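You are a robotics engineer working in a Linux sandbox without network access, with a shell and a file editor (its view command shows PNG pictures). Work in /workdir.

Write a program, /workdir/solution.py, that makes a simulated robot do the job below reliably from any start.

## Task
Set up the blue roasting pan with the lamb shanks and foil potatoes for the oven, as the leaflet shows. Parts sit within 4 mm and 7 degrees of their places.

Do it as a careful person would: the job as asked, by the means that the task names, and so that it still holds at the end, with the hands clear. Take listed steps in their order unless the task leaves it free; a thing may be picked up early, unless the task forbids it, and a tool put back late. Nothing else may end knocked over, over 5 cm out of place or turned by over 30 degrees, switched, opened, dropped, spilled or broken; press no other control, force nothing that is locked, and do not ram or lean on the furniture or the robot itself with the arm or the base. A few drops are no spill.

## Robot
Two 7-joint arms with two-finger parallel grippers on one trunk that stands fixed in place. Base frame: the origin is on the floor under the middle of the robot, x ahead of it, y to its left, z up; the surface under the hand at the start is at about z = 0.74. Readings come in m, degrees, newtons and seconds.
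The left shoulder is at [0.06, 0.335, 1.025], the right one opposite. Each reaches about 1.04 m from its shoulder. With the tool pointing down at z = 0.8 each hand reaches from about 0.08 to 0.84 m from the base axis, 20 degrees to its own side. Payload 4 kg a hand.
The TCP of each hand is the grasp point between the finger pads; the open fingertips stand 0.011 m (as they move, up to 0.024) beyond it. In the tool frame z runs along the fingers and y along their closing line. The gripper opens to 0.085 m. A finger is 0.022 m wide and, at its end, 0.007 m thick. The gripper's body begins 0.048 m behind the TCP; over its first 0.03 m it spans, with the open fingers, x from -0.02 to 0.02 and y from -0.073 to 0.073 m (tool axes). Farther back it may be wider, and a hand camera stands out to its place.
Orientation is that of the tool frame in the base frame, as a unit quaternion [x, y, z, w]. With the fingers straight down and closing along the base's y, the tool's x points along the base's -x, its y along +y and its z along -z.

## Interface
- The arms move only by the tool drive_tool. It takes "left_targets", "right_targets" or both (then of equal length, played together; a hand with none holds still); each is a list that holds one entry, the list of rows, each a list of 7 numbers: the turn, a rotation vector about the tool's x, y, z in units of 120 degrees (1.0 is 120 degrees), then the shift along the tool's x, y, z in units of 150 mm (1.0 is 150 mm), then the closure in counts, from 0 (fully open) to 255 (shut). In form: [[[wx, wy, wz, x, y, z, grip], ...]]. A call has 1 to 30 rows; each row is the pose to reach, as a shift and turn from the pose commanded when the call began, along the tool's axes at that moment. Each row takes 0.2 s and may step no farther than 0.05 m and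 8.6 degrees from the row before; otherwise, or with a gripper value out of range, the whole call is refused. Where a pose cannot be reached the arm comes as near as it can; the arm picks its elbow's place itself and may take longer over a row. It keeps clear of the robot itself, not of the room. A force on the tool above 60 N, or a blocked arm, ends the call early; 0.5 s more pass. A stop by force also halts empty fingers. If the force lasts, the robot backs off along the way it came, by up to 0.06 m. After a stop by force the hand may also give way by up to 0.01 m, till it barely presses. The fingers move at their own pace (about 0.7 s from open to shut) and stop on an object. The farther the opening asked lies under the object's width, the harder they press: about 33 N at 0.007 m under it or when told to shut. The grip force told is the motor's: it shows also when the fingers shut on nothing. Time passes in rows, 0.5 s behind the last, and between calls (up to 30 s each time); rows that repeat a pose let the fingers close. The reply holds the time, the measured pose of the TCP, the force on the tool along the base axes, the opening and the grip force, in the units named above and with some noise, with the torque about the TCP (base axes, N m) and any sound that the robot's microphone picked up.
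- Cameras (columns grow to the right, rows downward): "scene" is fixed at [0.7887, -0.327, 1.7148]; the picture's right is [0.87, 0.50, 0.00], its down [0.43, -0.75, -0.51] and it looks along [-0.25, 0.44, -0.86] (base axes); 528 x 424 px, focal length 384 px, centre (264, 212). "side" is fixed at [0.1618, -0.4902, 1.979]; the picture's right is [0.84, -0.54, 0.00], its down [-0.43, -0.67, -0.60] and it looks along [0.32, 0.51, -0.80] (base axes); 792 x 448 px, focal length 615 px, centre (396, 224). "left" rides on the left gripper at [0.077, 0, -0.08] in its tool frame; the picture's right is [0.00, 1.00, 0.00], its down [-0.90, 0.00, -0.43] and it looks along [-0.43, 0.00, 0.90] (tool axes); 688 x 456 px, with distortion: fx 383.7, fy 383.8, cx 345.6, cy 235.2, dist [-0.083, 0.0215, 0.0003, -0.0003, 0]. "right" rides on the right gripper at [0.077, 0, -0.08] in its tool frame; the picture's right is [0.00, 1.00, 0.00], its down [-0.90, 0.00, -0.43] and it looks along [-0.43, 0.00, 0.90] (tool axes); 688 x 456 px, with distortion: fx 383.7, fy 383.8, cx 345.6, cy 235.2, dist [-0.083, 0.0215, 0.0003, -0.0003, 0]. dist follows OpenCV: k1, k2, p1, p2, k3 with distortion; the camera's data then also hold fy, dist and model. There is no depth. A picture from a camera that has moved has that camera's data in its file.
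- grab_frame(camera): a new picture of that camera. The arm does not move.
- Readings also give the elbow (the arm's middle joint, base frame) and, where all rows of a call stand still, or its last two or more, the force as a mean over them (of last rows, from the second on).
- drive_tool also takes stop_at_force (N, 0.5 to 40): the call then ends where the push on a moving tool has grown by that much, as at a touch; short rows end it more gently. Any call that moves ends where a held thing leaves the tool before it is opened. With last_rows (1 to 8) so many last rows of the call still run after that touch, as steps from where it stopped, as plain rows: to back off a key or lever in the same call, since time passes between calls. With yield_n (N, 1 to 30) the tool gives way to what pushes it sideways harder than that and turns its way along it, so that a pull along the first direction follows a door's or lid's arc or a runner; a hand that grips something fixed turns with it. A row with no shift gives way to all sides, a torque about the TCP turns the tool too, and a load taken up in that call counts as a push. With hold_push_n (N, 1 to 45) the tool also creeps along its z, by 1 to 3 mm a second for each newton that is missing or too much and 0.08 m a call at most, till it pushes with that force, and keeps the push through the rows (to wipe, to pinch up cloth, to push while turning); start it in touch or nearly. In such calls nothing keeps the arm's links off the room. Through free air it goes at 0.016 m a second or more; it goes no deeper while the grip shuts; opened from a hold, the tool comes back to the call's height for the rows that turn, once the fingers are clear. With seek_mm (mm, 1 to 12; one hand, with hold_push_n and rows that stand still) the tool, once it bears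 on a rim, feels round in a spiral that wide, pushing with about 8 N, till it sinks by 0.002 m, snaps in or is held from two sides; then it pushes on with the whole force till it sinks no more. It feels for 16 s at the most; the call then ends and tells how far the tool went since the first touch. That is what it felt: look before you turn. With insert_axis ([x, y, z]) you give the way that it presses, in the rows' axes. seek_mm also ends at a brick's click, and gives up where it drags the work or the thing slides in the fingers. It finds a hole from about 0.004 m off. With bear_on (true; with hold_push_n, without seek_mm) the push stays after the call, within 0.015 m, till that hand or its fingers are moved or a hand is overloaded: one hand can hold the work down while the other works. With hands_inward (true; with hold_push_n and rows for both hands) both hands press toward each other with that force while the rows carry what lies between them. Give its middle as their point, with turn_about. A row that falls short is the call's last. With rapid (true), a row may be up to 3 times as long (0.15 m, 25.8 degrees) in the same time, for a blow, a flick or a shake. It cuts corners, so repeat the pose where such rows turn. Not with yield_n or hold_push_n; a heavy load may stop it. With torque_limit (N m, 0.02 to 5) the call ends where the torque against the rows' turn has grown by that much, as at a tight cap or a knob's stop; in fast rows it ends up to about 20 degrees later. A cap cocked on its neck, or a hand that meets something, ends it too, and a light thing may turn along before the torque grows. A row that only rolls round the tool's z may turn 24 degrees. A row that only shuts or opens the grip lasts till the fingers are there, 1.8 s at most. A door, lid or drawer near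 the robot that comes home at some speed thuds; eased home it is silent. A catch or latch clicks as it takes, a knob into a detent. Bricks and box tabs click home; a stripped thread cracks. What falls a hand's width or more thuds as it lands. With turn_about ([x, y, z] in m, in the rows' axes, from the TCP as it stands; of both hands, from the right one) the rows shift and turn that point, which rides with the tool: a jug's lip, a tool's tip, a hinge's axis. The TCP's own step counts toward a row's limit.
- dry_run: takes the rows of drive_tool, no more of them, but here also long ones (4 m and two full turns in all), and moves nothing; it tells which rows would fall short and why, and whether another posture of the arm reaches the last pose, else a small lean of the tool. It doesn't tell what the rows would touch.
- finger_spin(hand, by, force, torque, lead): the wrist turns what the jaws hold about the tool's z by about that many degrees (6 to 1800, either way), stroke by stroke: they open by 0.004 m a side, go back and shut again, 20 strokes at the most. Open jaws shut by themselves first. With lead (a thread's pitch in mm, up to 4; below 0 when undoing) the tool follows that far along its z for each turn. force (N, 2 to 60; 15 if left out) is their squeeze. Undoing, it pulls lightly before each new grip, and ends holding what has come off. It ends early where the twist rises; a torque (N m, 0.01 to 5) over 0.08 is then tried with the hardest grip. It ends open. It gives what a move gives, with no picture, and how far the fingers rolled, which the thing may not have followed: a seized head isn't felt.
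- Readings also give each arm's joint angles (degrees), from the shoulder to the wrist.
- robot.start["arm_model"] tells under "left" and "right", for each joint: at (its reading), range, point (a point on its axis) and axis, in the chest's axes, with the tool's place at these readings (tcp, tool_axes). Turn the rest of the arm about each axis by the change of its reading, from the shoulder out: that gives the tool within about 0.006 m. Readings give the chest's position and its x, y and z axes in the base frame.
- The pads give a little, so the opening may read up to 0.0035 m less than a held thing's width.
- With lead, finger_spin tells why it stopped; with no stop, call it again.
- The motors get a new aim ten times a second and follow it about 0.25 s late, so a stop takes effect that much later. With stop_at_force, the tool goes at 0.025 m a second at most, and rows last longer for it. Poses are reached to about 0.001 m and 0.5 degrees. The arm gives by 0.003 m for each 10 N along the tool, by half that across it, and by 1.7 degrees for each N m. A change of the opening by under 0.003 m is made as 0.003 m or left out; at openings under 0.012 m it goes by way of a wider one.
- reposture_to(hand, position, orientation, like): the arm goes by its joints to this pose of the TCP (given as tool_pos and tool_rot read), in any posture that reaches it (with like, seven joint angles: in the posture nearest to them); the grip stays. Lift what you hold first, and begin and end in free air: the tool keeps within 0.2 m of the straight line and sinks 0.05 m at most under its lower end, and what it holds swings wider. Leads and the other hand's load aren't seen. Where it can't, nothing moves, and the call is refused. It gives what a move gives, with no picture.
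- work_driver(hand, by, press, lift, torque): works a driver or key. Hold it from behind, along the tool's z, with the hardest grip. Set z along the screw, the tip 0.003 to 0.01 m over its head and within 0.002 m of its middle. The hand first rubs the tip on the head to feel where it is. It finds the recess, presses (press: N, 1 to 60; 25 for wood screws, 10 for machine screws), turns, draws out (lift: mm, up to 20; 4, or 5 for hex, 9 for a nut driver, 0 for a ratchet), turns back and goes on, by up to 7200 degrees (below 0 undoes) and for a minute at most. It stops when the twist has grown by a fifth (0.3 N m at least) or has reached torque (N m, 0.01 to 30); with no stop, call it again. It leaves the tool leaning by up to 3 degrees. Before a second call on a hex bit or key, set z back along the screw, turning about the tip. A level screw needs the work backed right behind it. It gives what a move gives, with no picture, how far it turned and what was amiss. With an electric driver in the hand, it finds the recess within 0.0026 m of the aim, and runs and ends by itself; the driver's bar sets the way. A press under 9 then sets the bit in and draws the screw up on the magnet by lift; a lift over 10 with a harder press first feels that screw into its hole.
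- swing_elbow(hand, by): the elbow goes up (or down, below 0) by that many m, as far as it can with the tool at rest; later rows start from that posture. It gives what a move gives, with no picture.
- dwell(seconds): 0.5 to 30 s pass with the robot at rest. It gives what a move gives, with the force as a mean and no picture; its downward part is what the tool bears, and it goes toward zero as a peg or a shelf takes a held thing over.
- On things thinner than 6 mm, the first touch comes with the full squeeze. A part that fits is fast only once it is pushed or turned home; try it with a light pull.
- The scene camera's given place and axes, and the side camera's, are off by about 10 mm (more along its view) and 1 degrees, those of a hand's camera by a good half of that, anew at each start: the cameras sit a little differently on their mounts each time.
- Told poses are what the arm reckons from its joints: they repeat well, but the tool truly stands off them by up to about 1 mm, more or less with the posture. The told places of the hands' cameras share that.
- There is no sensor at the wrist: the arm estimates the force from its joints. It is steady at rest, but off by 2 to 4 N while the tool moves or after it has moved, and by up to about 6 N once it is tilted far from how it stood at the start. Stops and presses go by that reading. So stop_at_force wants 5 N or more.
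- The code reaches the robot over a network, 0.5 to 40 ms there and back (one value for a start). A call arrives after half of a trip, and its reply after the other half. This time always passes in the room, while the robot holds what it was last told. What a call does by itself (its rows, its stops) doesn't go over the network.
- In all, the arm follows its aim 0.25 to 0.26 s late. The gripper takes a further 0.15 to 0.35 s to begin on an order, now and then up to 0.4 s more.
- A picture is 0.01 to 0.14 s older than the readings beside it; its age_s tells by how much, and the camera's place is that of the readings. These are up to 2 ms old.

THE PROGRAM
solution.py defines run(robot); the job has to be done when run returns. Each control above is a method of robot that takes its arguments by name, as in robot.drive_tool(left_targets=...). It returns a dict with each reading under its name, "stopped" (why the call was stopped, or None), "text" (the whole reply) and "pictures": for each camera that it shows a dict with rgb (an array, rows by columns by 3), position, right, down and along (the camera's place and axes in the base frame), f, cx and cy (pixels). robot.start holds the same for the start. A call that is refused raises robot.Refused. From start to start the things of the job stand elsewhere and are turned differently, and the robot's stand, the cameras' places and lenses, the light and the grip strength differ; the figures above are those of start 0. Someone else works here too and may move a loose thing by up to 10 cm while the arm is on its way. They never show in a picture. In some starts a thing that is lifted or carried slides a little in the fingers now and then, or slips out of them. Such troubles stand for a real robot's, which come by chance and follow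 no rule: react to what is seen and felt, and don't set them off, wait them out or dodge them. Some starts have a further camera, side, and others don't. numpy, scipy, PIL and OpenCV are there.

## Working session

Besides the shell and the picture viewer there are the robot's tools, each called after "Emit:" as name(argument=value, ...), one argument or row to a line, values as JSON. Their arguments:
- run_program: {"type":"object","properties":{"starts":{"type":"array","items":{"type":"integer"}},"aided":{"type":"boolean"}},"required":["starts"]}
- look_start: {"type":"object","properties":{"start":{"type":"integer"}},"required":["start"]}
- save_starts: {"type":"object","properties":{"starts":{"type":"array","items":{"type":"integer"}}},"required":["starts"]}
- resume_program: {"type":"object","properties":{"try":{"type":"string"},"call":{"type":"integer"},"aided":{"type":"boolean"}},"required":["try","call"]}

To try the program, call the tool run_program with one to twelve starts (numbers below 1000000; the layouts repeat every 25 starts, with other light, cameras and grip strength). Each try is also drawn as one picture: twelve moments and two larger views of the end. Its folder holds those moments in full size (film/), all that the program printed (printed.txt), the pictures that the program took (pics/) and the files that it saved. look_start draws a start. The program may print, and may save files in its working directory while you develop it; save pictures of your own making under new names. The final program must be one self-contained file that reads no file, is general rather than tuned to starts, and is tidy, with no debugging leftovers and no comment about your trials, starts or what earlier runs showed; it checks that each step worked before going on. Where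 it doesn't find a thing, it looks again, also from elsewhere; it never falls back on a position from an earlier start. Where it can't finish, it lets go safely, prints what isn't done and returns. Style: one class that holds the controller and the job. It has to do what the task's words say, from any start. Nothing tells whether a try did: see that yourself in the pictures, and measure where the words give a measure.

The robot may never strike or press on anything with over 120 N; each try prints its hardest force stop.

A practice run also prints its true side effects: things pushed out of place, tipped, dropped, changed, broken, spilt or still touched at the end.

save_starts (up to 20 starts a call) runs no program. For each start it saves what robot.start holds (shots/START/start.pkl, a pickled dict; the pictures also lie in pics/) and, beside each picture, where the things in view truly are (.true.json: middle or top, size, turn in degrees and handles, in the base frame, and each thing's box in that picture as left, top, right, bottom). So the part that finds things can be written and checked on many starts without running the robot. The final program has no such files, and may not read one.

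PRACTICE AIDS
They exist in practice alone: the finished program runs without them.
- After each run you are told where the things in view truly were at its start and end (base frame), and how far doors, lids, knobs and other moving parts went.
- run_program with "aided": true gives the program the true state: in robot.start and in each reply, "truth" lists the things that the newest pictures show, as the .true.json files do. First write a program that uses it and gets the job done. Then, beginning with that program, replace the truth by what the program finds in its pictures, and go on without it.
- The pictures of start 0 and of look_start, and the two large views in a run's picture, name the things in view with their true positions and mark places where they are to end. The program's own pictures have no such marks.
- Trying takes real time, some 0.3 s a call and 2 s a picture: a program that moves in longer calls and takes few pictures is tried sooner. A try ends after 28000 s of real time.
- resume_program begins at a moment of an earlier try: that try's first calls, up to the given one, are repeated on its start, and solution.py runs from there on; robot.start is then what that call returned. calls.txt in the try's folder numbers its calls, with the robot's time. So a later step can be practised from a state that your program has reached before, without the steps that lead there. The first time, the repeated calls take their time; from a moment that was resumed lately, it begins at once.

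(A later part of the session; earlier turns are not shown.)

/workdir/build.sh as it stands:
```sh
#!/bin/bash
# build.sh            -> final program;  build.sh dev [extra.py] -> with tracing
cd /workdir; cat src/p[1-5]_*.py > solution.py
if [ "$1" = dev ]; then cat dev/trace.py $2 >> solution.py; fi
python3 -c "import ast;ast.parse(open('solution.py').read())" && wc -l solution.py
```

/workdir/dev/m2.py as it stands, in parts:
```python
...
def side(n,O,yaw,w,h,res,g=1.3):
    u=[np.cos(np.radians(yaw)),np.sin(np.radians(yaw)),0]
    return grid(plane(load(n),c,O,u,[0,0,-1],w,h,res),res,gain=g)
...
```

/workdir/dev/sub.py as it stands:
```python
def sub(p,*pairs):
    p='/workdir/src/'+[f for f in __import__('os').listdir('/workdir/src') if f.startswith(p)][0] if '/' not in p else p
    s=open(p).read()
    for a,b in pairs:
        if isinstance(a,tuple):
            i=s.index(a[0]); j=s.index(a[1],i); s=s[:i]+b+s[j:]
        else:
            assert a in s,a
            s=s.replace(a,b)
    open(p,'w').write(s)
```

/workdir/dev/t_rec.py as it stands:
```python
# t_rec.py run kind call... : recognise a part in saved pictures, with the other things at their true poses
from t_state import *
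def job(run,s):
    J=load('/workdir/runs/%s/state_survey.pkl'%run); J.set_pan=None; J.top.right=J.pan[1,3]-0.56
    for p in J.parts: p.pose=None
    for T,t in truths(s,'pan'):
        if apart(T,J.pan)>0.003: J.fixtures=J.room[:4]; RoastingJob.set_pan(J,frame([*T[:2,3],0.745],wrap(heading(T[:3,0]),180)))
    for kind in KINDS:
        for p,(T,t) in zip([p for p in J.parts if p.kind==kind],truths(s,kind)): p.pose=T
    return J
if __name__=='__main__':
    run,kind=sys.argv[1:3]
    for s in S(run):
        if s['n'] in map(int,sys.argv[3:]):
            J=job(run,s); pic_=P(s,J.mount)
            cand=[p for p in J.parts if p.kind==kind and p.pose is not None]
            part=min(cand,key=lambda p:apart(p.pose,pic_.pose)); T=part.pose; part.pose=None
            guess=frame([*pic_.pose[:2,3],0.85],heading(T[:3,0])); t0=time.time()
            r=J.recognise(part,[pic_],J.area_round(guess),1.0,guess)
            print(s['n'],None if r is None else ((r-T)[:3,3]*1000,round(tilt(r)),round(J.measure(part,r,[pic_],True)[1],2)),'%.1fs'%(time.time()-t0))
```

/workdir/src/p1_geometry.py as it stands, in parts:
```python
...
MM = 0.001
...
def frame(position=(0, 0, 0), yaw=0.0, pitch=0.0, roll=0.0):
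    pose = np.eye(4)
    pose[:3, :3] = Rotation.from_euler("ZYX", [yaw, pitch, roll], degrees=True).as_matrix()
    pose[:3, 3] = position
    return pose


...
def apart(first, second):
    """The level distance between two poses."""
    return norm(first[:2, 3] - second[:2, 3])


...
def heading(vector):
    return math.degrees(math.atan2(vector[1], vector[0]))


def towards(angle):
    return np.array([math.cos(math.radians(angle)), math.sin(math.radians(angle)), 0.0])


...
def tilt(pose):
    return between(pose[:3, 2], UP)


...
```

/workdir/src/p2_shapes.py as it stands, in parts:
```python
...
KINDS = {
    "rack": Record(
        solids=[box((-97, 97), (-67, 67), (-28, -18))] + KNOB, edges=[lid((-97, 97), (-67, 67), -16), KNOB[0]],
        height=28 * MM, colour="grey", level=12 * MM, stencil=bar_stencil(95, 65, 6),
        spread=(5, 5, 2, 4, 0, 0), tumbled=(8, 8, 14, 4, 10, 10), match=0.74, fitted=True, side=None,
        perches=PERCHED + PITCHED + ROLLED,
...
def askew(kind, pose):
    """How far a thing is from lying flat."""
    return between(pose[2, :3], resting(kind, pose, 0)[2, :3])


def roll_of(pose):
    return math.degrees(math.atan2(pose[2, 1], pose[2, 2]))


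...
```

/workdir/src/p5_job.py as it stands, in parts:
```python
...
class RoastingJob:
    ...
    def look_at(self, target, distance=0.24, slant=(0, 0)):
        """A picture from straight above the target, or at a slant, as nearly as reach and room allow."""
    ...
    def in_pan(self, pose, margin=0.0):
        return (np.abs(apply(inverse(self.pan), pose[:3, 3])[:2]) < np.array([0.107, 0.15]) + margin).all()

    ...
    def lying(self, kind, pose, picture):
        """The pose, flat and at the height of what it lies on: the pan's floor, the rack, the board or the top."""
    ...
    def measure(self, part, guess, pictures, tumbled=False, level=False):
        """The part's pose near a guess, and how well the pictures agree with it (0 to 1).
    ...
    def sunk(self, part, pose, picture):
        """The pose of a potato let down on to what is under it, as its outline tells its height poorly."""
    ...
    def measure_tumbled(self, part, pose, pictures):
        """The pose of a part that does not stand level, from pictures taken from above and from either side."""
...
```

View /workdir/view/a.png

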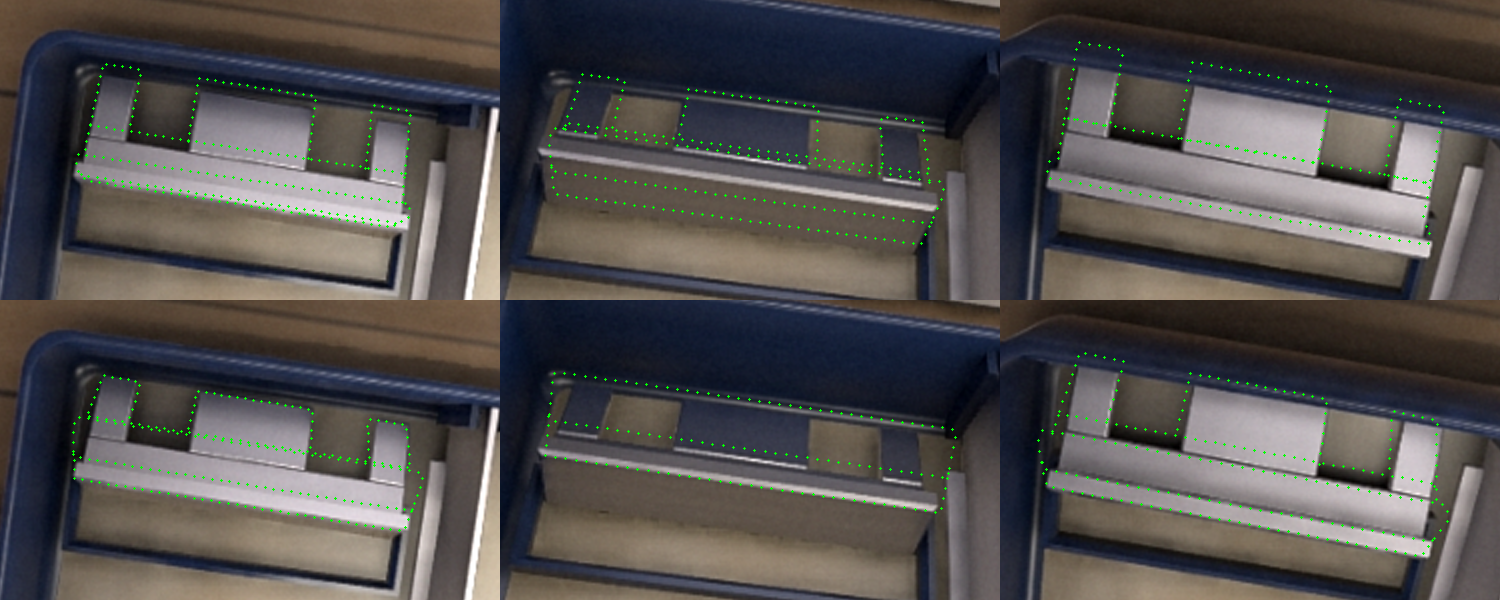

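```bash
cd /workdir/dev; python3 - <<'E'
from sub import sub
sub('p5',
(("    def refine(self","    def sunk"),'''    def lies_flat(self, part, pose, picture):
        height = abs(pose - self.lying(part.kind, pose, picture))[2, 3]
        return askew(KINDS[part.kind], pose) < 5 and height < 4.5 * MM

    def refine(self, part, pose, picture):
        """The pose of a part that a picture shows from above, brought into line with what it lies on."""
        pose, pictures = self.sunk(part, pose, picture), [picture]
        fitted = KINDS[part.kind].fitted and self.in_pan(pose)
        perched = abs(pose - self.lying(part.kind, pose, picture))[2, 3] > 6 * MM
        if tilt(pose) > 4 or perched or fitted and part.failed:
            across = towards(heading(pose[:3, 0]) + 90)[:2]
            pictures += [self.look_at(pose[:3, 3], 0.24, slant * across) for slant in (-28, 28)]
            pose = self.sunk(part, self.measure_tumbled(part, pose, pictures), picture)
        if not self.lies_flat(part, pose, picture):
            return pose
        return self.measure(part, self.lying(part.kind, pose, picture), pictures, level=not fitted)[0]

'''),
(("    def measure_tumbled(self","    def area_round"),'''    def measure_tumbled(self, part, pose, pictures):
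        """The pose of a part that does not stand level, from pictures taken from above and from either side.

        A pose in which it lies flat is the likelier, and one in which handling it has failed the less likely.
        """
        def merit(pose, match):
            doubts = sum(apart(pose, plan.start) < 0.015 and abs(tilt(pose) - tilt(plan.start)) < 12
                         for plan in part.failed)
            return match + 0.1 * self.lies_flat(part, pose, pictures[0]) - 0.04 * doubts

        guesses = [pose]
        if KINDS[part.kind].side:
            guesses += [pose @ frame(roll=roll - roll_of(pose)) for roll in (-100, -65, -30, 0, 30, 65, 100)]
        guesses = [self.measure(part, guess, pictures, True)[0] for guess in guesses]
        finds = [self.measure(part, guess, pictures, True) for guess in guesses]
        return max(finds, key=lambda find: merit(*find))[0]

'''),
("40 * sum(grip is failed for failed in part.failed)\n                options.append(Record(cost=cost, grip=grip, hold=flip @ grip.pose, pick=pick, place=place, goal=goal))",
 "40 * sum(grip is plan.grip for plan in part.failed)\n                options.append(Record(cost=cost, grip=grip, hold=flip @ grip.pose, pick=pick, place=place,\n                                      start=part.pose, goal=goal))"),
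("part.failed.append(plan.grip)","part.failed.append(plan)"))
E
timeout 570 python3 t_tum.py 15 | tee tum2.txt
```

```text
019_start17 39 divider 18 see T 17 [-1. -0. -1.] -> T 18 [-1. -0.  0.] OK 7s
024_start221 76 rest 106 see T108 [ 0. -1.  1.] -> T106 [-1. -1. -1.] OK 4s
028_start316 192 divider 0 see T  3 [-0.  0. -0.] -> T  0 [ 1. -0.  0.] OK 6s
028_start316 276 divider 100 see T 99 [ 1.  2. -3.] -> T101 [-0.  0. -1.] OK 6s
028_start316 290 divider 90 see T 99 [0. 0. 0.] -> T 91 [-0.  0. -0.] OK 4s
033_start502 67 divider 91 see T 91 [-0. -0. -0.] -> T 90 [-1. -1.  1.] OK 6s
033_start502 91 divider 99 see T 99 [ 0. -1. -2.] -> T 99 [-1. -1. -0.] OK 4s
034_start504 65 divider 14 see T 14 [-1. -0. -0.] -> T 14 [-1. -0.  0.] OK 6s
034_start504 128 rest 106 see T106 [-1. -0. -2.] -> T106 [-1. -0. -2.] OK 4s
034_start505 65 divider 14 see T 12 [-3.  1. -1.] -> T 15 [-1.  2.  0.] OK 7s
034_start505 131 rest 106 see T106 [ 3.  1. -2.] -> T106 [-1.  1. -2.] OK 4s
034_start505 256 rest 106 see T106 [-1.  2. -2.] -> T106 [-1.  2. -2.] OK 4s
034_start506 123 rest 106 see T106 [-1. -0. -2.] -> T106 [-1.  0. -2.] OK 4s
034_start507 66 divider 15 see T 13 [-2.  0. -2.] -> T 14 [-1.  0.  0.] OK 7s
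034_start510 65 divider 14 see T 13 [-0.  0. -0.] -> T 14 [-1. -0.  1.] OK 8s
034_start510 128 rest 106 see T106 [ 6.  0. -1.] -> T106 [-0.  1. -1.] OK 4s
034_start510 149 rest 21 see T 22 [-1. -0.  3.] -> T 20 [-1.  1.  1.] OK 4s
```

```bash
cd /workdir/dev; (echo "SEED=6; KS=['divider','rest','rack']; FR=(0.4,0.85); NDROP=2"; cat x_drop.py) > x_drop1.py; cd ..; ./build.sh dev dev/x_drop1.py
```

```text
1683 solution.py
```

Emit:
run_program(
  starts=[505,510,511,512,513,514,515,517],
  aided=true,
)

```text
start 505: the program ran to its end; ended at 315 s after 182 calls; force stops 0; side effects: roast divider is still touched; picture: runs/035_start505/film.png
truly, at the start (base frame, m): pan divider middle [0.418, 0.308, 0.762], turned -79.0 degrees; bone rest middle [0.426, 0.516, 0.761], turned -97.0 degrees; potato rack middle [0.853, 0.072, 0.768], turned -94.0 degrees; lamb shank middle [0.557, 0.7, 0.779], turned 177.0 degrees; lamb shank middle [0.665, 0.605, 0.779], turned -2.0 degrees; foil-wrapped potato middle [0.433, 0.221, 0.764], turned -29.0 degrees; foil-wrapped potato middle [0.647, 0.117, 0.764], turned 153.0 degrees; foil-wrapped potato middle [0.503, -0.051, 0.764], turned -72.0 degrees; foil-wrapped potato middle [0.411, 0.086, 0.764], turned -124.0 degrees; red meat board middle [0.664, 0.651, 0.745], turned -89.0 degrees; blue roasting pan middle [0.68, 0.365, 0.766], turned -90.0 degrees; flame ring middle [0.58, -0.17, 0.746], turned -90.0 degrees; leaflet middle [0.932, 0.41, 0.873], turned -90.0 degrees; gas knob middle [0.513, -0.26, 0.752], turned -90.0 degrees; gas jet middle [0.515, -0.32, 0.749], turned -90.0 degrees
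truly, at the end (base frame, m): pan divider middle [0.207, 0.264, 0.762], turned -77.0 degrees; bone rest middle [0.426, 0.516, 0.761], turned -97.0 degrees; potato rack middle [0.853, 0.072, 0.768], turned -94.0 degrees; lamb shank middle [0.557, 0.7, 0.779], turned 177.0 degrees; lamb shank middle [0.665, 0.605, 0.779], turned -2.0 degrees; foil-wrapped potato middle [0.433, 0.221, 0.764], turned -29.0 degrees; foil-wrapped potato middle [0.647, 0.117, 0.764], turned 153.0 degrees; foil-wrapped potato middle [0.503, -0.051, 0.764], turned -72.0 degrees; foil-wrapped potato middle [0.411, 0.086, 0.764], turned -124.0 degrees; blue roasting pan middle [0.68, 0.365, 0.766], turned -90.0 degrees; gas jet middle [0.515, -0.32, 0.749], turned -90.0 degrees; gas knob middle [0.513, -0.26, 0.752], turned -90.0 degrees; ring cover middle [0.616, -0.565, 0.746], turned -90.0 degrees
Cannot go on: a divider is not to be found
Not done: the divider is not in its place at (0, 0) mm from the pan's middle.
Not done: the rest is not in its place at (46, 76) mm from the pan's middle.
Not done: the rack is not in its place at (0, -77) mm from the pan's middle.
Not done: the shank is not in its place at (0, 109) mm from the pan's middle.
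Not done: the shank is not in its place at (0, 43) mm from the pan's middle.
Not done: the potato is not in its place at (48, -110) mm from the pan's middle.
Not done: the potato is not in its place at (-48, -110) mm from the pan's middle.
Not done: the potato is not in its place at (48, -44) mm from the pan's middle.
Not done: the potato is not in its place at (-48, -44) mm from the pan's middle.

start 510: the program ran to its end; ended at 330 s after 212 calls; force stops 0; side effects: none; picture: runs/035_start510/film.png
truly, at the start (base frame, m): pan divider middle [0.42, 0.352, 0.762], turned -87.0 degrees; bone rest middle [0.487, 0.443, 0.761], turned -42.0 degrees; potato rack middle [0.782, 0.06, 0.768], turned 147.0 degrees; lamb shank middle [0.693, 0.693, 0.779], turned 4.0 degrees; lamb shank middle [0.693, 0.601, 0.779], turned -3.0 degrees; foil-wrapped potato middle [0.408, 0.219, 0.764], turned 13.0 degrees; foil-wrapped potato middle [0.585, -0.012, 0.764], turned 155.0 degrees; foil-wrapped potato middle [0.612, 0.099, 0.764], turned -45.0 degrees; foil-wrapped potato middle [0.439, 0.015, 0.764], turned -74.0 degrees; flame cap middle [0.508, -0.533, 0.747], turned -90.0 degrees; inner crown middle [0.513, -0.447, 0.748], turned -90.0 degrees; pot support middle [0.569, -0.679, 0.787], turned -90.0 degrees; ring cover middle [0.616, -0.565, 0.746], turned -90.0 degrees; pot support middle [0.615, -0.679, 0.787], turned -90.0 degrees; gas jet middle [0.515, -0.32, 0.749], turned -90.0 degrees; pot support middle [0.661, -0.679, 0.787], turned -90.0 degrees
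truly, at the end (base frame, m): pan divider middle [0.681, 0.365, 0.767], turned -90.0 degrees; bone rest middle [0.726, 0.442, 0.766], turned 90.0 degrees; potato rack middle [0.681, 0.286, 0.773], turned 90.0 degrees; lamb shank middle [0.693, 0.693, 0.779], turned 4.0 degrees; lamb shank middle [0.693, 0.601, 0.779], turned -3.0 degrees; foil-wrapped potato middle [0.408, 0.219, 0.764], turned 13.0 degrees; foil-wrapped potato middle [0.585, -0.012, 0.764], turned 155.0 degrees; foil-wrapped potato middle [0.612, 0.099, 0.764], turned -45.0 degrees; foil-wrapped potato middle [0.439, 0.015, 0.764], turned -74.0 degrees; inner crown middle [0.513, -0.447, 0.748], turned -90.0 degrees; blue roasting pan middle [0.68, 0.365, 0.766], turned -90.0 degrees; gas jet middle [0.515, -0.32, 0.749], turned -90.0 degrees; flame cap middle [0.508, -0.533, 0.747], turned -90.0 degrees; gas knob middle [0.513, -0.26, 0.752], turned -90.0 degrees; ring cover middle [0.616, -0.565, 0.746], turned -90.0 degrees; pot support middle [0.569, -0.679, 0.787], turned -90.0 degrees
Cannot go on: test over
Not done: the shank is not in its place at (0, 109) mm from the pan's middle.
Not done: the shank is not in its place at (0, 43) mm from the pan's middle.
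Not done: the potato is not in its place at (48, -110) mm from the pan's middle.
Not done: the potato is not in its place at (-48, -110) mm from the pan's middle.
Not done: the potato is not in its place at (48, -44) mm from the pan's middle.
Not done: the potato is not in its place at (-48, -44) mm from the pan's middle.

start 511: the program ran to its end; ended at 170 s after 102 calls; force stops 0; side effects: none; picture: runs/035_start511/film.png
truly, at the start (base frame, m): pan divider middle [0.501, 0.398, 0.762], turned -146.0 degrees; bone rest middle [0.504, 0.566, 0.761], turned -91.0 degrees; potato rack middle [0.886, -0.041, 0.768], turned -90.0 degrees; lamb shank middle [0.729, 0.642, 0.779], turned -2.0 degrees; lamb shank middle [0.713, 0.547, 0.779], turned -3.0 degrees; foil-wrapped potato middle [0.516, 0.157, 0.764], turned 2.0 degrees; foil-wrapped potato middle [0.457, 0.244, 0.764], turned -5.0 degrees; foil-wrapped potato middle [0.609, -0.058, 0.764], turned -27.0 degrees; foil-wrapped potato middle [0.709, -0.007, 0.764], turned 92.0 degrees; inner crown middle [0.563, -0.497, 0.748], turned -90.0 degrees; flame cap middle [0.558, -0.583, 0.747], turned -90.0 degrees; gas jet middle [0.565, -0.37, 0.749], turned -90.0 degrees; ring cover middle [0.666, -0.615, 0.746], turned -90.0 degrees; pot support middle [0.619, -0.729, 0.787], turned -90.0 degrees; gas knob middle [0.563, -0.31, 0.752], turned -90.0 degrees; gas ring body middle [0.752, -0.425, 0.778], turned -90.0 degrees
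truly, at the end (base frame, m): pan divider middle [0.73, 0.316, 0.767], turned -90.0 degrees; bone rest middle [0.776, 0.392, 0.766], turned -90.0 degrees; potato rack middle [0.73, 0.239, 0.773], turned -90.0 degrees; lamb shank middle [0.729, 0.642, 0.779], turned -2.0 degrees; lamb shank middle [0.713, 0.547, 0.779], turned -3.0 degrees; foil-wrapped potato middle [0.516, 0.157, 0.764], turned 2.0 degrees; foil-wrapped potato middle [0.457, 0.244, 0.764], turned -5.0 degrees; foil-wrapped potato middle [0.609, -0.058, 0.764], turned -27.0 degrees; foil-wrapped potato middle [0.709, -0.007, 0.764], turned 92.0 degrees; gas jet middle [0.565, -0.37, 0.749], turned -90.0 degrees; inner crown middle [0.563, -0.497, 0.748], turned -90.0 degrees; blue roasting pan middle [0.73, 0.315, 0.766], turned -90.0 degrees; gas knob middle [0.563, -0.31, 0.752], turned -90.0 degrees; flame cap middle [0.558, -0.583, 0.747], turned -90.0 degrees
Cannot go on: test over
Not done: the shank is not in its place at (0, 109) mm from the pan's middle.
Not done: the shank is not in its place at (0, 43) mm from the pan's middle.
Not done: the potato is not in its place at (48, -110) mm from the pan's middle.
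Not done: the potato is not in its place at (-48, -110) mm from the pan's middle.
Not done: the potato is not in its place at (48, -44) mm from the pan's middle.
Not done: the potato is not in its place at (-48, -44) mm from the pan's middle.

start 512: the program ran to its end; ended at 204 s after 143 calls; force stops 0; side effects: roast divider is still touched; picture: runs/035_start512/film.png
truly, at the start (base frame, m): pan divider middle [0.416, 0.412, 0.762], turned -86.0 degrees; bone rest middle [0.354, 0.621, 0.761], turned -99.0 degrees; potato rack middle [0.846, 0.107, 0.768], turned 15.0 degrees; lamb shank middle [0.673, 0.783, 0.779], turned 177.0 degrees; lamb shank middle [0.678, 0.668, 0.779], turned -5.0 degrees; foil-wrapped potato middle [0.597, 0.113, 0.764], turned -179.0 degrees; foil-wrapped potato middle [0.406, 0.145, 0.764], turned 143.0 degrees; foil-wrapped potato middle [0.49, 0.334, 0.764], turned -77.0 degrees; foil-wrapped potato middle [0.626, 0.032, 0.764], turned 178.0 degrees; flame ring middle [0.58, -0.12, 0.746], turned -90.0 degrees; gas knob middle [0.513, -0.21, 0.752], turned -90.0 degrees; blue roasting pan middle [0.68, 0.415, 0.766], turned -90.0 degrees; red meat board middle [0.678, 0.714, 0.745], turned -92.0 degrees; gas jet middle [0.515, -0.27, 0.749], turned -90.0 degrees
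truly, at the end (base frame, m): pan divider middle [0.219, 0.398, 0.762], turned -86.0 degrees; bone rest middle [0.354, 0.621, 0.761], turned -99.0 degrees; potato rack middle [0.846, 0.107, 0.768], turned 15.0 degrees; lamb shank middle [0.673, 0.783, 0.779], turned 177.0 degrees; lamb shank middle [0.678, 0.668, 0.779], turned -5.0 degrees; foil-wrapped potato middle [0.597, 0.113, 0.764], turned -179.0 degrees; foil-wrapped potato middle [0.406, 0.145, 0.764], turned 143.0 degrees; foil-wrapped potato middle [0.49, 0.334, 0.764], turned -77.0 degrees; foil-wrapped potato middle [0.626, 0.032, 0.764], turned 178.0 degrees; flame cap middle [0.508, -0.483, 0.747], turned -90.0 degrees; blue roasting pan middle [0.68, 0.415, 0.766], turned -90.0 degrees; gas knob middle [0.513, -0.21, 0.752], turned -90.0 degrees
Cannot go on: the divider will not go into its place
Not done: the divider is not in its place at (0, 0) mm from the pan's middle.
Not done: the rest is not in its place at (46, 76) mm from the pan's middle.
Not done: the rack is not in its place at (0, -77) mm from the pan's middle.
Not done: the shank is not in its place at (0, 109) mm from the pan's middle.
Not done: the shank is not in its place at (0, 43) mm from the pan's middle.
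Not done: the potato is not in its place at (48, -110) mm from the pan's middle.
Not done: the potato is not in its place at (-48, -110) mm from the pan's middle.
Not done: the potato is not in its place at (48, -44) mm from the pan's middle.
Not done: the potato is not in its place at (-48, -44) mm from the pan's middle.

start 513: the program ran to its end; ended at 529 s after 338 calls; force stops 0; side effects: none; picture: runs/035_start513/film.png
truly, at the start (base frame, m): pan divider middle [0.397, 0.325, 0.762], turned 72.0 degrees; bone rest middle [0.373, 0.599, 0.761], turned 136.0 degrees; potato rack middle [0.88, 0.046, 0.768], turned -88.0 degrees; lamb shank middle [0.668, 0.677, 0.779], turned 2.0 degrees; lamb shank middle [0.696, 0.565, 0.779], turned 0.0 degrees; foil-wrapped potato middle [0.55, 0.079, 0.764], turned -123.0 degrees; foil-wrapped potato middle [0.581, -0.073, 0.764], turned -83.0 degrees; foil-wrapped potato middle [0.44, 0.224, 0.764], turned 37.0 degrees; foil-wrapped potato middle [0.679, -0.075, 0.764], turned 8.0 degrees; flame ring middle [0.58, -0.22, 0.746], turned -90.0 degrees; gas knob middle [0.513, -0.31, 0.752], turned -90.0 degrees; spill dish middle [0.736, -0.213, 0.749], turned -90.0 degrees; gas jet middle [0.515, -0.37, 0.749], turned -90.0 degrees; gas ring body middle [0.702, -0.425, 0.778], turned -90.0 degrees
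truly, at the end (base frame, m): pan divider middle [0.681, 0.315, 0.767], turned 90.0 degrees; bone rest middle [0.726, 0.391, 0.766], turned -90.0 degrees; potato rack middle [0.681, 0.237, 0.773], turned -90.0 degrees; lamb shank middle [0.668, 0.677, 0.779], turned 2.0 degrees; lamb shank middle [0.696, 0.565, 0.779], turned 0.0 degrees; foil-wrapped potato middle [0.55, 0.079, 0.764], turned -123.0 degrees; foil-wrapped potato middle [0.581, -0.073, 0.764], turned -83.0 degrees; foil-wrapped potato middle [0.44, 0.224, 0.764], turned 37.0 degrees; foil-wrapped potato middle [0.679, -0.075, 0.764], turned 8.0 degrees; gas jet middle [0.515, -0.37, 0.749], turned -90.0 degrees; blue roasting pan middle [0.68, 0.315, 0.766], turned -90.0 degrees; inner crown middle [0.513, -0.497, 0.748], turned -90.0 degrees; flame cap middle [0.508, -0.583, 0.747], turned -90.0 degrees
Cannot go on: test over
Not done: the shank is not in its place at (0, 109) mm from the pan's middle.
Not done: the shank is not in its place at (0, 43) mm from the pan's middle.
Not done: the potato is not in its place at (48, -110) mm from the pan's middle.
Not done: the potato is not in its place at (-48, -110) mm from the pan's middle.
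Not done: the potato is not in its place at (48, -44) mm from the pan's middle.
Not done: the potato is not in its place at (-48, -44) mm from the pan's middle.

start 514: the program ran to its end; ended at 814 s after 554 calls; force stops 0; side effects: none; picture: runs/035_start514/film.png
truly, at the start (base frame, m): pan divider middle [0.563, 0.417, 0.762], turned 172.0 degrees; bone rest middle [0.464, 0.536, 0.761], turned -163.0 degrees; potato rack middle [0.886, 0.101, 0.768], turned 124.0 degrees; lamb shank middle [0.763, 0.708, 0.779], turned 15.0 degrees; lamb shank middle [0.544, 0.716, 0.769], turned -116.0 degrees; foil-wrapped potato middle [0.686, 0.022, 0.764], turned -62.0 degrees; foil-wrapped potato middle [0.652, 0.123, 0.764], turned 11.0 degrees; foil-wrapped potato middle [0.507, -0.004, 0.764], turned 167.0 degrees; foil-wrapped potato middle [0.45, 0.425, 0.764], turned 131.0 degrees; flame ring middle [0.63, -0.12, 0.746], turned -90.0 degrees; blue roasting pan middle [0.73, 0.415, 0.766], turned -90.0 degrees; gas knob middle [0.563, -0.21, 0.752], turned -90.0 degrees; red meat board middle [0.743, 0.697, 0.745], turned -90.0 degrees
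truly, at the end (base frame, m): pan divider middle [0.737, 0.201, 0.762], turned 88.0 degrees; bone rest middle [0.776, 0.491, 0.766], turned -90.0 degrees; potato rack middle [0.484, 0.28, 0.768], turned 92.0 degrees; lamb shank middle [0.763, 0.708, 0.779], turned 15.0 degrees; lamb shank middle [0.544, 0.716, 0.769], turned -116.0 degrees; foil-wrapped potato middle [0.686, 0.022, 0.764], turned -62.0 degrees; foil-wrapped potato middle [0.652, 0.123, 0.764], turned 11.0 degrees; foil-wrapped potato middle [0.507, -0.004, 0.764], turned 167.0 degrees; foil-wrapped potato middle [0.45, 0.425, 0.764], turned 131.0 degrees; blue roasting pan middle [0.73, 0.415, 0.766], turned -90.0 degrees; gas jet middle [0.565, -0.27, 0.749], turned -90.0 degrees; gas knob middle [0.563, -0.21, 0.752], turned -90.0 degrees
Cannot go on: the divider will not go into its place
Not done: the divider is not in its place at (0, 0) mm from the pan's middle.
Not done: the rest is not in its place at (46, 76) mm from the pan's middle.
Not done: the rack is not in its place at (0, -77) mm from the pan's middle.
Not done: the shank is not in its place at (0, 109) mm from the pan's middle.
Not done: the shank is not in its place at (0, 43) mm from the pan's middle.
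Not done: the potato is not in its place at (48, -110) mm from the pan's middle.
Not done: the potato is not in its place at (-48, -110) mm from the pan's middle.
Not done: the potato is not in its place at (48, -44) mm from the pan's middle.
Not done: the potato is not in its place at (-48, -44) mm from the pan's middle.

start 515: the program ran to its end; ended at 364 s after 238 calls; force stops 0; side effects: none; picture: runs/035_start515/film.png
truly, at the start (base frame, m): pan divider middle [0.516, 0.268, 0.762], turned 162.0 degrees; bone rest middle [0.492, 0.553, 0.761], turned 2.0 degrees; potato rack middle [0.855, 0.085, 0.768], turned -102.0 degrees; lamb shank middle [0.73, 0.694, 0.779], turned -14.0 degrees; lamb shank middle [0.693, 0.601, 0.779], turned -3.0 degrees; foil-wrapped potato middle [0.486, 0.125, 0.764], turned 0.0 degrees; foil-wrapped potato middle [0.433, 0.035, 0.764], turned 70.0 degrees; foil-wrapped potato middle [0.633, 0.1, 0.764], turned 73.0 degrees; foil-wrapped potato middle [0.618, -0.012, 0.764], turned 68.0 degrees; flame ring middle [0.58, -0.17, 0.746], turned -90.0 degrees; blue roasting pan middle [0.68, 0.365, 0.766], turned -90.0 degrees; gas knob middle [0.513, -0.26, 0.752], turned -90.0 degrees; red meat board middle [0.693, 0.647, 0.745], turned -90.0 degrees; gas jet middle [0.515, -0.32, 0.749], turned -90.0 degrees
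truly, at the end (base frame, m): pan divider middle [0.681, 0.366, 0.767], turned 90.0 degrees; bone rest middle [0.726, 0.442, 0.766], turned 90.0 degrees; potato rack middle [0.68, 0.288, 0.773], turned -90.0 degrees; lamb shank middle [0.73, 0.694, 0.779], turned -14.0 degrees; lamb shank middle [0.693, 0.601, 0.779], turned -3.0 degrees; foil-wrapped potato middle [0.486, 0.125, 0.764], turned 0.0 degrees; foil-wrapped potato middle [0.433, 0.035, 0.764], turned 70.0 degrees; foil-wrapped potato middle [0.633, 0.1, 0.764], turned 73.0 degrees; foil-wrapped potato middle [0.618, -0.012, 0.764], turned 68.0 degrees; inner crown middle [0.513, -0.447, 0.748], turned -90.0 degrees; blue roasting pan middle [0.68, 0.365, 0.766], turned -90.0 degrees; flame cap middle [0.508, -0.533, 0.747], turned -90.0 degrees; gas knob middle [0.513, -0.26, 0.752], turned -90.0 degrees
Cannot go on: test over
Not done: the shank is not in its place at (0, 109) mm from the pan's middle.
Not done: the shank is not in its place at (0, 43) mm from the pan's middle.
Not done: the potato is not in its place at (48, -110) mm from the pan's middle.
Not done: the potato is not in its place at (-48, -110) mm from the pan's middle.
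Not done: the potato is not in its place at (48, -44) mm from the pan's middle.
Not done: the potato is not in its place at (-48, -44) mm from the pan's middle.

start 517: the program ran to its end; ended at 443 s after 274 calls; force stops 0; side effects: none; picture: runs/035_start517/film.png
truly, at the start (base frame, m): pan divider middle [0.436, 0.282, 0.762], turned 88.0 degrees; bone rest middle [0.49, 0.41, 0.761], turned 167.0 degrees; potato rack middle [0.884, 0.032, 0.768], turned 103.0 degrees; lamb shank middle [0.787, 0.694, 0.779], turned 13.0 degrees; lamb shank middle [0.694, 0.601, 0.779], turned -3.0 degrees; foil-wrapped potato middle [0.599, 0.056, 0.764], turned 100.0 degrees; foil-wrapped potato middle [0.402, -0.01, 0.764], turned -133.0 degrees; foil-wrapped potato middle [0.637, -0.036, 0.764], turned 177.0 degrees; foil-wrapped potato middle [0.46, 0.176, 0.764], turned -83.0 degrees; blue roasting pan middle [0.68, 0.365, 0.766], turned -90.0 degrees; flame ring middle [0.58, -0.17, 0.746], turned -90.0 degrees; red meat board middle [0.693, 0.647, 0.745], turned -90.0 degrees
truly, at the end (base frame, m): pan divider middle [0.68, 0.366, 0.767], turned 90.0 degrees; bone rest middle [0.726, 0.441, 0.766], turned -90.0 degrees; potato rack middle [0.68, 0.288, 0.773], turned 90.0 degrees; lamb shank middle [0.787, 0.694, 0.779], turned 13.0 degrees; lamb shank middle [0.694, 0.601, 0.779], turned -3.0 degrees; foil-wrapped potato middle [0.599, 0.056, 0.764], turned 100.0 degrees; foil-wrapped potato middle [0.402, -0.01, 0.764], turned -133.0 degrees; foil-wrapped potato middle [0.637, -0.036, 0.764], turned 177.0 degrees; foil-wrapped potato middle [0.46, 0.176, 0.764], turned -83.0 degrees; inner crown middle [0.513, -0.447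, 0.748], turned -90.0 degrees; blue roasting pan middle [0.68, 0.365, 0.766], turned -90.0 degrees; gas jet middle [0.515, -0.32, 0.749], turned -90.0 degrees; flame cap middle [0.508, -0.533, 0.747], turned -90.0 degrees; gas knob middle [0.513, -0.26, 0.752], turned -90.0 degrees
Cannot go on: test over
Not done: the shank is not in its place at (0, 109) mm from the pan's middle.
Not done: the shank is not in its place at (0, 43) mm from the pan's middle.
Not done: the potato is not in its place at (48, -110) mm from the pan's middle.
Not done: the potato is not in its place at (-48, -110) mm from the pan's middle.
Not done: the potato is not in its place at (48, -44) mm from the pan's middle.
Not done: the potato is not in its place at (-48, -44) mm from the pan's middle.
```

```bash
cd /workdir; ls; ls runs | tail -20; wc -l src/*; cat runs/035_start505/dev.txt | cut -c1-220 | tail -80
```

```text
build.sh
dev
pics
runs
shots
solution.py
src
start0
view
033_start501
033_start502
033_start503
033_start509
033_start516
033_start609
034_start504
034_start505
034_start506
034_start507
034_start508
034_start510
035_start505
035_start510
035_start511
035_start512
035_start513
035_start514
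035_start515
035_start517
  182 src/aided1.py
  253 src/p1_geometry.py
  256 src/p2_shapes.py
  158 src/p3_vision.py
  132 src/p4_maps.py
  765 src/p5_job.py
 1746 total
 21 t=37     rim [-0.2  0.7] 0.09 TRUE-off [ 0.8 -1.4 21. ] -0 tilt 0
 21 t=37 pan [679.4 365.7] 0.04 TRUE-off [ 0.6 -0.7 21. ] -0 tilt 0 mount [-5.2 -0.9 -5.3]
 39 t=56     see rack0 11 0.72 [ 172.6 -292.1   23.3] 176.2 m0.93 other 0.51 TRUE-off [-1.1  1.5 -0.3] -0 tilt 0
 39 t=56     see shank1 11 0.72 [-15.1 240.3  34.1] -2.3 m0.78 other 0.68 TRUE-off [ 0.7 -0.9 -0.1] 0 tilt 0
 39 t=56     see shank2 11 0.72 [-124.   335.1   32.7] 177.1 m0.68 other 0.33 TRUE-off [-1.6  0.7  1.3] -0 tilt 0
 39 t=56     see potato3 11 0.72 [ -32.8 -246.5   19. ] 152.1 m0.90 other 0.90 TRUE-off [-1.4  1.7  0. ] 1 tilt 0
 39 t=56     see potato4 11 0.72 [-246.6 -145.3   19. ] 150.2 m0.90 other 0.90 TRUE-off [ 0.1 -0.6  0. ] 1 tilt 0
 39 t=56     see potato5 11 0.72 [-268.6 -278.9   19. ] 57.1 m0.90 other 0.90 TRUE-off [-0.6 -0.6  0. ] -1 tilt 0
 39 t=56     see potato6 11 0.72 [-177.  -415.3   19. ] 109.0 m0.90 other 0.00 TRUE-off [-1.5 -0.1  0. ] -1 tilt 0
 39 t=56     see rest7 11 0.72 [-254.4  150.6   16.4] 83.2 m0.83 other 0.53 TRUE-off [-0.2 -1.1 -0.4] -0 tilt 0
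 39 t=56     see divider8 11 0.72 [-262.4  -57.5   17.4] 11.4 m0.83 other 0.65 TRUE-off [ 0.9 -0.4 -0.4] -0 tilt 0
 39 t=56 top -0.462 0.406 [('rack', '[ 172.6 -292.1   23.3] 176.2'), ('shank', '[-15.1 240.3  34.1] -2.3'), ('shank', '[-124.   335.1   32.7] 177.1'), ('potato', '[ -32.8 -246.5   19. ] 152.1'), ('potato', '[-246.6 -145.
 39 t=56 == seat divider (0, 0, 22) try 1 cpu 13
 42 t=72     see divider8 1 1.0 [-263.3  -57.    17. ] 11.4 m0.89 other 0.73 TRUE-off [ 1.8 -1.   0. ] -0 tilt 0
 42 t=72     refine divider8 1 [-263.3  -57.    17. ] 11.4 m0.89 TRUE-off [ 1.8 -1.   0. ] -0 tilt 0
 42 t=72 take divider8 c5 d0 x0 w3 o20 r20 (0,0) -> [ 0.  0. 22.] 0.0
 45 t=77     close_in divider8 1 [-262.3  -56.8   17.3] 11.4 m0.84 TRUE-off [ 0.7 -1.1 -0.3] -0 tilt 0
 45 t=77     close_in divider8 2 [-263.5  -57.    17. ] 11.4 m0.84 TRUE-off [ 1.9 -1.1  0. ] -0 tilt 0
 48 t=81   took 0.0029 TRUE-off [ 2.  -1.3 -0.5] -0 tilt 0
 51 t=86 DROPPED divider 0.42 [-48.5  -8.7 116. ] 2.4 TRUE-off [-97.2  -3.9 -43.9] 2 tilt 23
 53 t=89   carried 0.0029 [-263.5  -57.3  115.5] 11.4 TRUE-off [-98.2  -1.1 -43.4] -0 tilt 22
      ! 55 stopped in row 5 (left hand): the force on the tool changed by as much as was asked; the commanded pose now lies on the row's line, as far along as the tool got
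      ! 56 stopped in row 3 (left hand): the force on the tool changed by as much as was asked; the commanded pose now lies on the row's line, as far along as the tool got
 56 t=96   lowered [0.2 0.  5.5] [-0.4, -0.6, -0.9] 0.0029 TRUE-off [-107.2   -0.5    0. ] -0 tilt 0
 58 t=98   released 0.02 TRUE-off [-368.5  -78.5   -5. ] 11 tilt 0
 61 t=102     rim [-0.1 -0. ] 0.00 TRUE-off [ 0.9 -1.4 21. ] -0 tilt 0
 70 t=109     rim [0.  0.2] -0.00 TRUE-off [ 0.8 -1.6 21. ] -0 tilt 0
 73 t=113     see divider8 1 1.0 [-369.9  -78.8   16.5] 11.3 m0.89 other 0.58 TRUE-off [ 1.4 -0.2  0.5] -0 tilt 0
 76 t=116     see divider8 1 1.0 [-369.7  -78.9   16.8] 11.3 m0.87 other 0.69 TRUE-off [ 1.3 -0.1  0.2] -0 tilt 0
 76 t=116     refine divider8 1 [-369.7  -78.9   17. ] 11.3 m0.86 TRUE-off [ 1.3 -0.   0. ] -0 tilt 0
 76 t=116 == seat divider (0, 0, 22) try 2 cpu 16
 76 t=116 take divider8 c9 d0 x0 w3 o20 r20 (-10,0) -> [ 0.  0. 22.] 0.0
 79 t=122     close_in divider8 1 [-368.2  -78.9   17.4] 11.3 m0.84 TRUE-off [-0.1  0.3 -0.4] -0 tilt 0
 79 t=122     close_in divider8 2 [-369.7  -79.1   17. ] 11.3 m0.83 TRUE-off [1.4 0.2 0. ] -0 tilt 0
 82 t=126   took 0.0029 TRUE-off [ 1.1 -0.4 -0.7] -0 tilt 0
 85 t=132 DROPPED divider 0.62 [-43.8  -9.  115.3] 1.4 TRUE-off [-98.6  -4.4 -42.5] 2 tilt 23
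 87 t=136   carried 0.0029 [-365.7  -80.   114.1] 11.2 TRUE-off [-99.5   0.1 -42.3] -0 tilt 22
      ! 89 stopped in row 6 (left hand): the force on the tool changed by as much as was asked; the commanded pose now lies on the row's line, as far along as the tool got
      ! 90 stopped in row 3 (left hand): the force on the tool changed by as much as was asked; the commanded pose now lies on the row's line, as far along as the tool got
 90 t=143   lowered [ 0.2 -0.4  4.9] [-0.7, -1.4, 0.0] 0.0029 TRUE-off [-108.1   -1.4    0. ] 1 tilt 0
 92 t=145   released 0.02 TRUE-off [-475.5 -101.4   -5. ] 12 tilt 0
 95 t=150     rim [ 0.1 -0.3] 0.01 TRUE-off [ 0.7 -1.2 21. ] -0 tilt 0
104 t=157     rim [ 0.4 -0.1] 0.00 TRUE-off [ 0.4 -1.3 21. ] -0 tilt 0
107 t=162     see divider8 1 1.0 None m0.00 other 0.64 
107 t=162     see divider8 1 0.72 [-456.9  -97.9   16.6] 12.0 m0.64 other 0.60 TRUE-off [-18.9   0.1   0.4] 0 tilt 0
111 t=174     see divider8 1 1.0 [-455.2  -98.6   15.9] 12.1 m0.74 other 0.71 TRUE-off [-19.4   1.    1.1] -0 tilt 0
111 t=174     refine divider8 1 [-447.2  -96.9   17. ] 12.1 m0.77 TRUE-off [-27.6   1.    0. ] -0 tilt 0
111 t=174 == seat divider (0, 0, 22) try 3 cpu 21
111 t=174 MAKE-WAY divider8
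111 t=174 == seat divider (0, 0, 22) try 4 cpu 21
115 t=184     see divider8 1 1.0 None m0.00 other 0.64 
115 t=184     see divider8 1 0.72 None m0.00 other 0.63 
119 t=194     see divider8 1 0.72 [-445.3  -94.4   16.8] 12.0 m0.55 other 0.40 TRUE-off [-30.   -1.1   0.2] 0 tilt 0
122 t=200     see divider8 1 1.0 [-447.5  -94.9   16.4] 11.9 m0.68 other 0.68 TRUE-off [-27.7  -1.1   0.6] 0 tilt 0
122 t=200     refine divider8 1 [-447.1  -94.8   17. ] 11.9 m0.69 TRUE-off [-28.1  -1.1   0. ] 0 tilt 0
122 t=200 MAKE-WAY divider8
122 t=200 == seat divider (0, 0, 22) try 5 cpu 27
126 t=210     see divider8 1 1.0 None m0.00 other 0.61 
126 t=210     see divider8 1 0.72 None m0.00 other 0.59 
130 t=220     see divider8 1 0.72 [-447.9  -94.2   16.9] 12.3 m0.58 other 0.41 TRUE-off [-26.5  -1.9   0.1] -0 tilt 0
133 t=226     see divider8 1 1.0 [-447.4  -94.5   16.4] 12.2 m0.69 other 0.70 TRUE-off [-27.   -1.5   0.6] 1 tilt 0
133 t=226     refine divider8 1 [-447.2  -94.5   17. ] 12.2 m0.69 TRUE-off [-27.1  -1.5   0. ] 1 tilt 0
133 t=226 MAKE-WAY divider8
133 t=226 == seat divider (0, 0, 22) try 6 cpu 34
137 t=236     see divider8 1 1.0 None m0.00 other 0.61 
137 t=236     see divider8 1 0.72 None m0.00 other 0.60 
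141 t=246     see divider8 1 0.72 [-448.9  -94.7   16.9] 12.6 m0.58 other 0.40 TRUE-off [-24.4  -1.7   0.1] 0 tilt 0
145 t=255     see divider8 1 1.0 None m0.00 other 0.63 
145 t=255     see divider8 1 0.72 None m0.00 other 0.63 
163 t=279     see divider8 6 0.72 None m0.00 other 0.54 
163 t=279     see divider8 6 0.72 None m0.00 other 0.54 
181 t=308     see divider8 6 0.72 None m0.00 other 0.62 
181 t=308     see divider8 6 0.72 None m0.00 other 0.62 
FINAL
END t 315.0 calls 182 open 9 tries [6, 0, 0, 0, 0, 0, 0, 0, 0]
```

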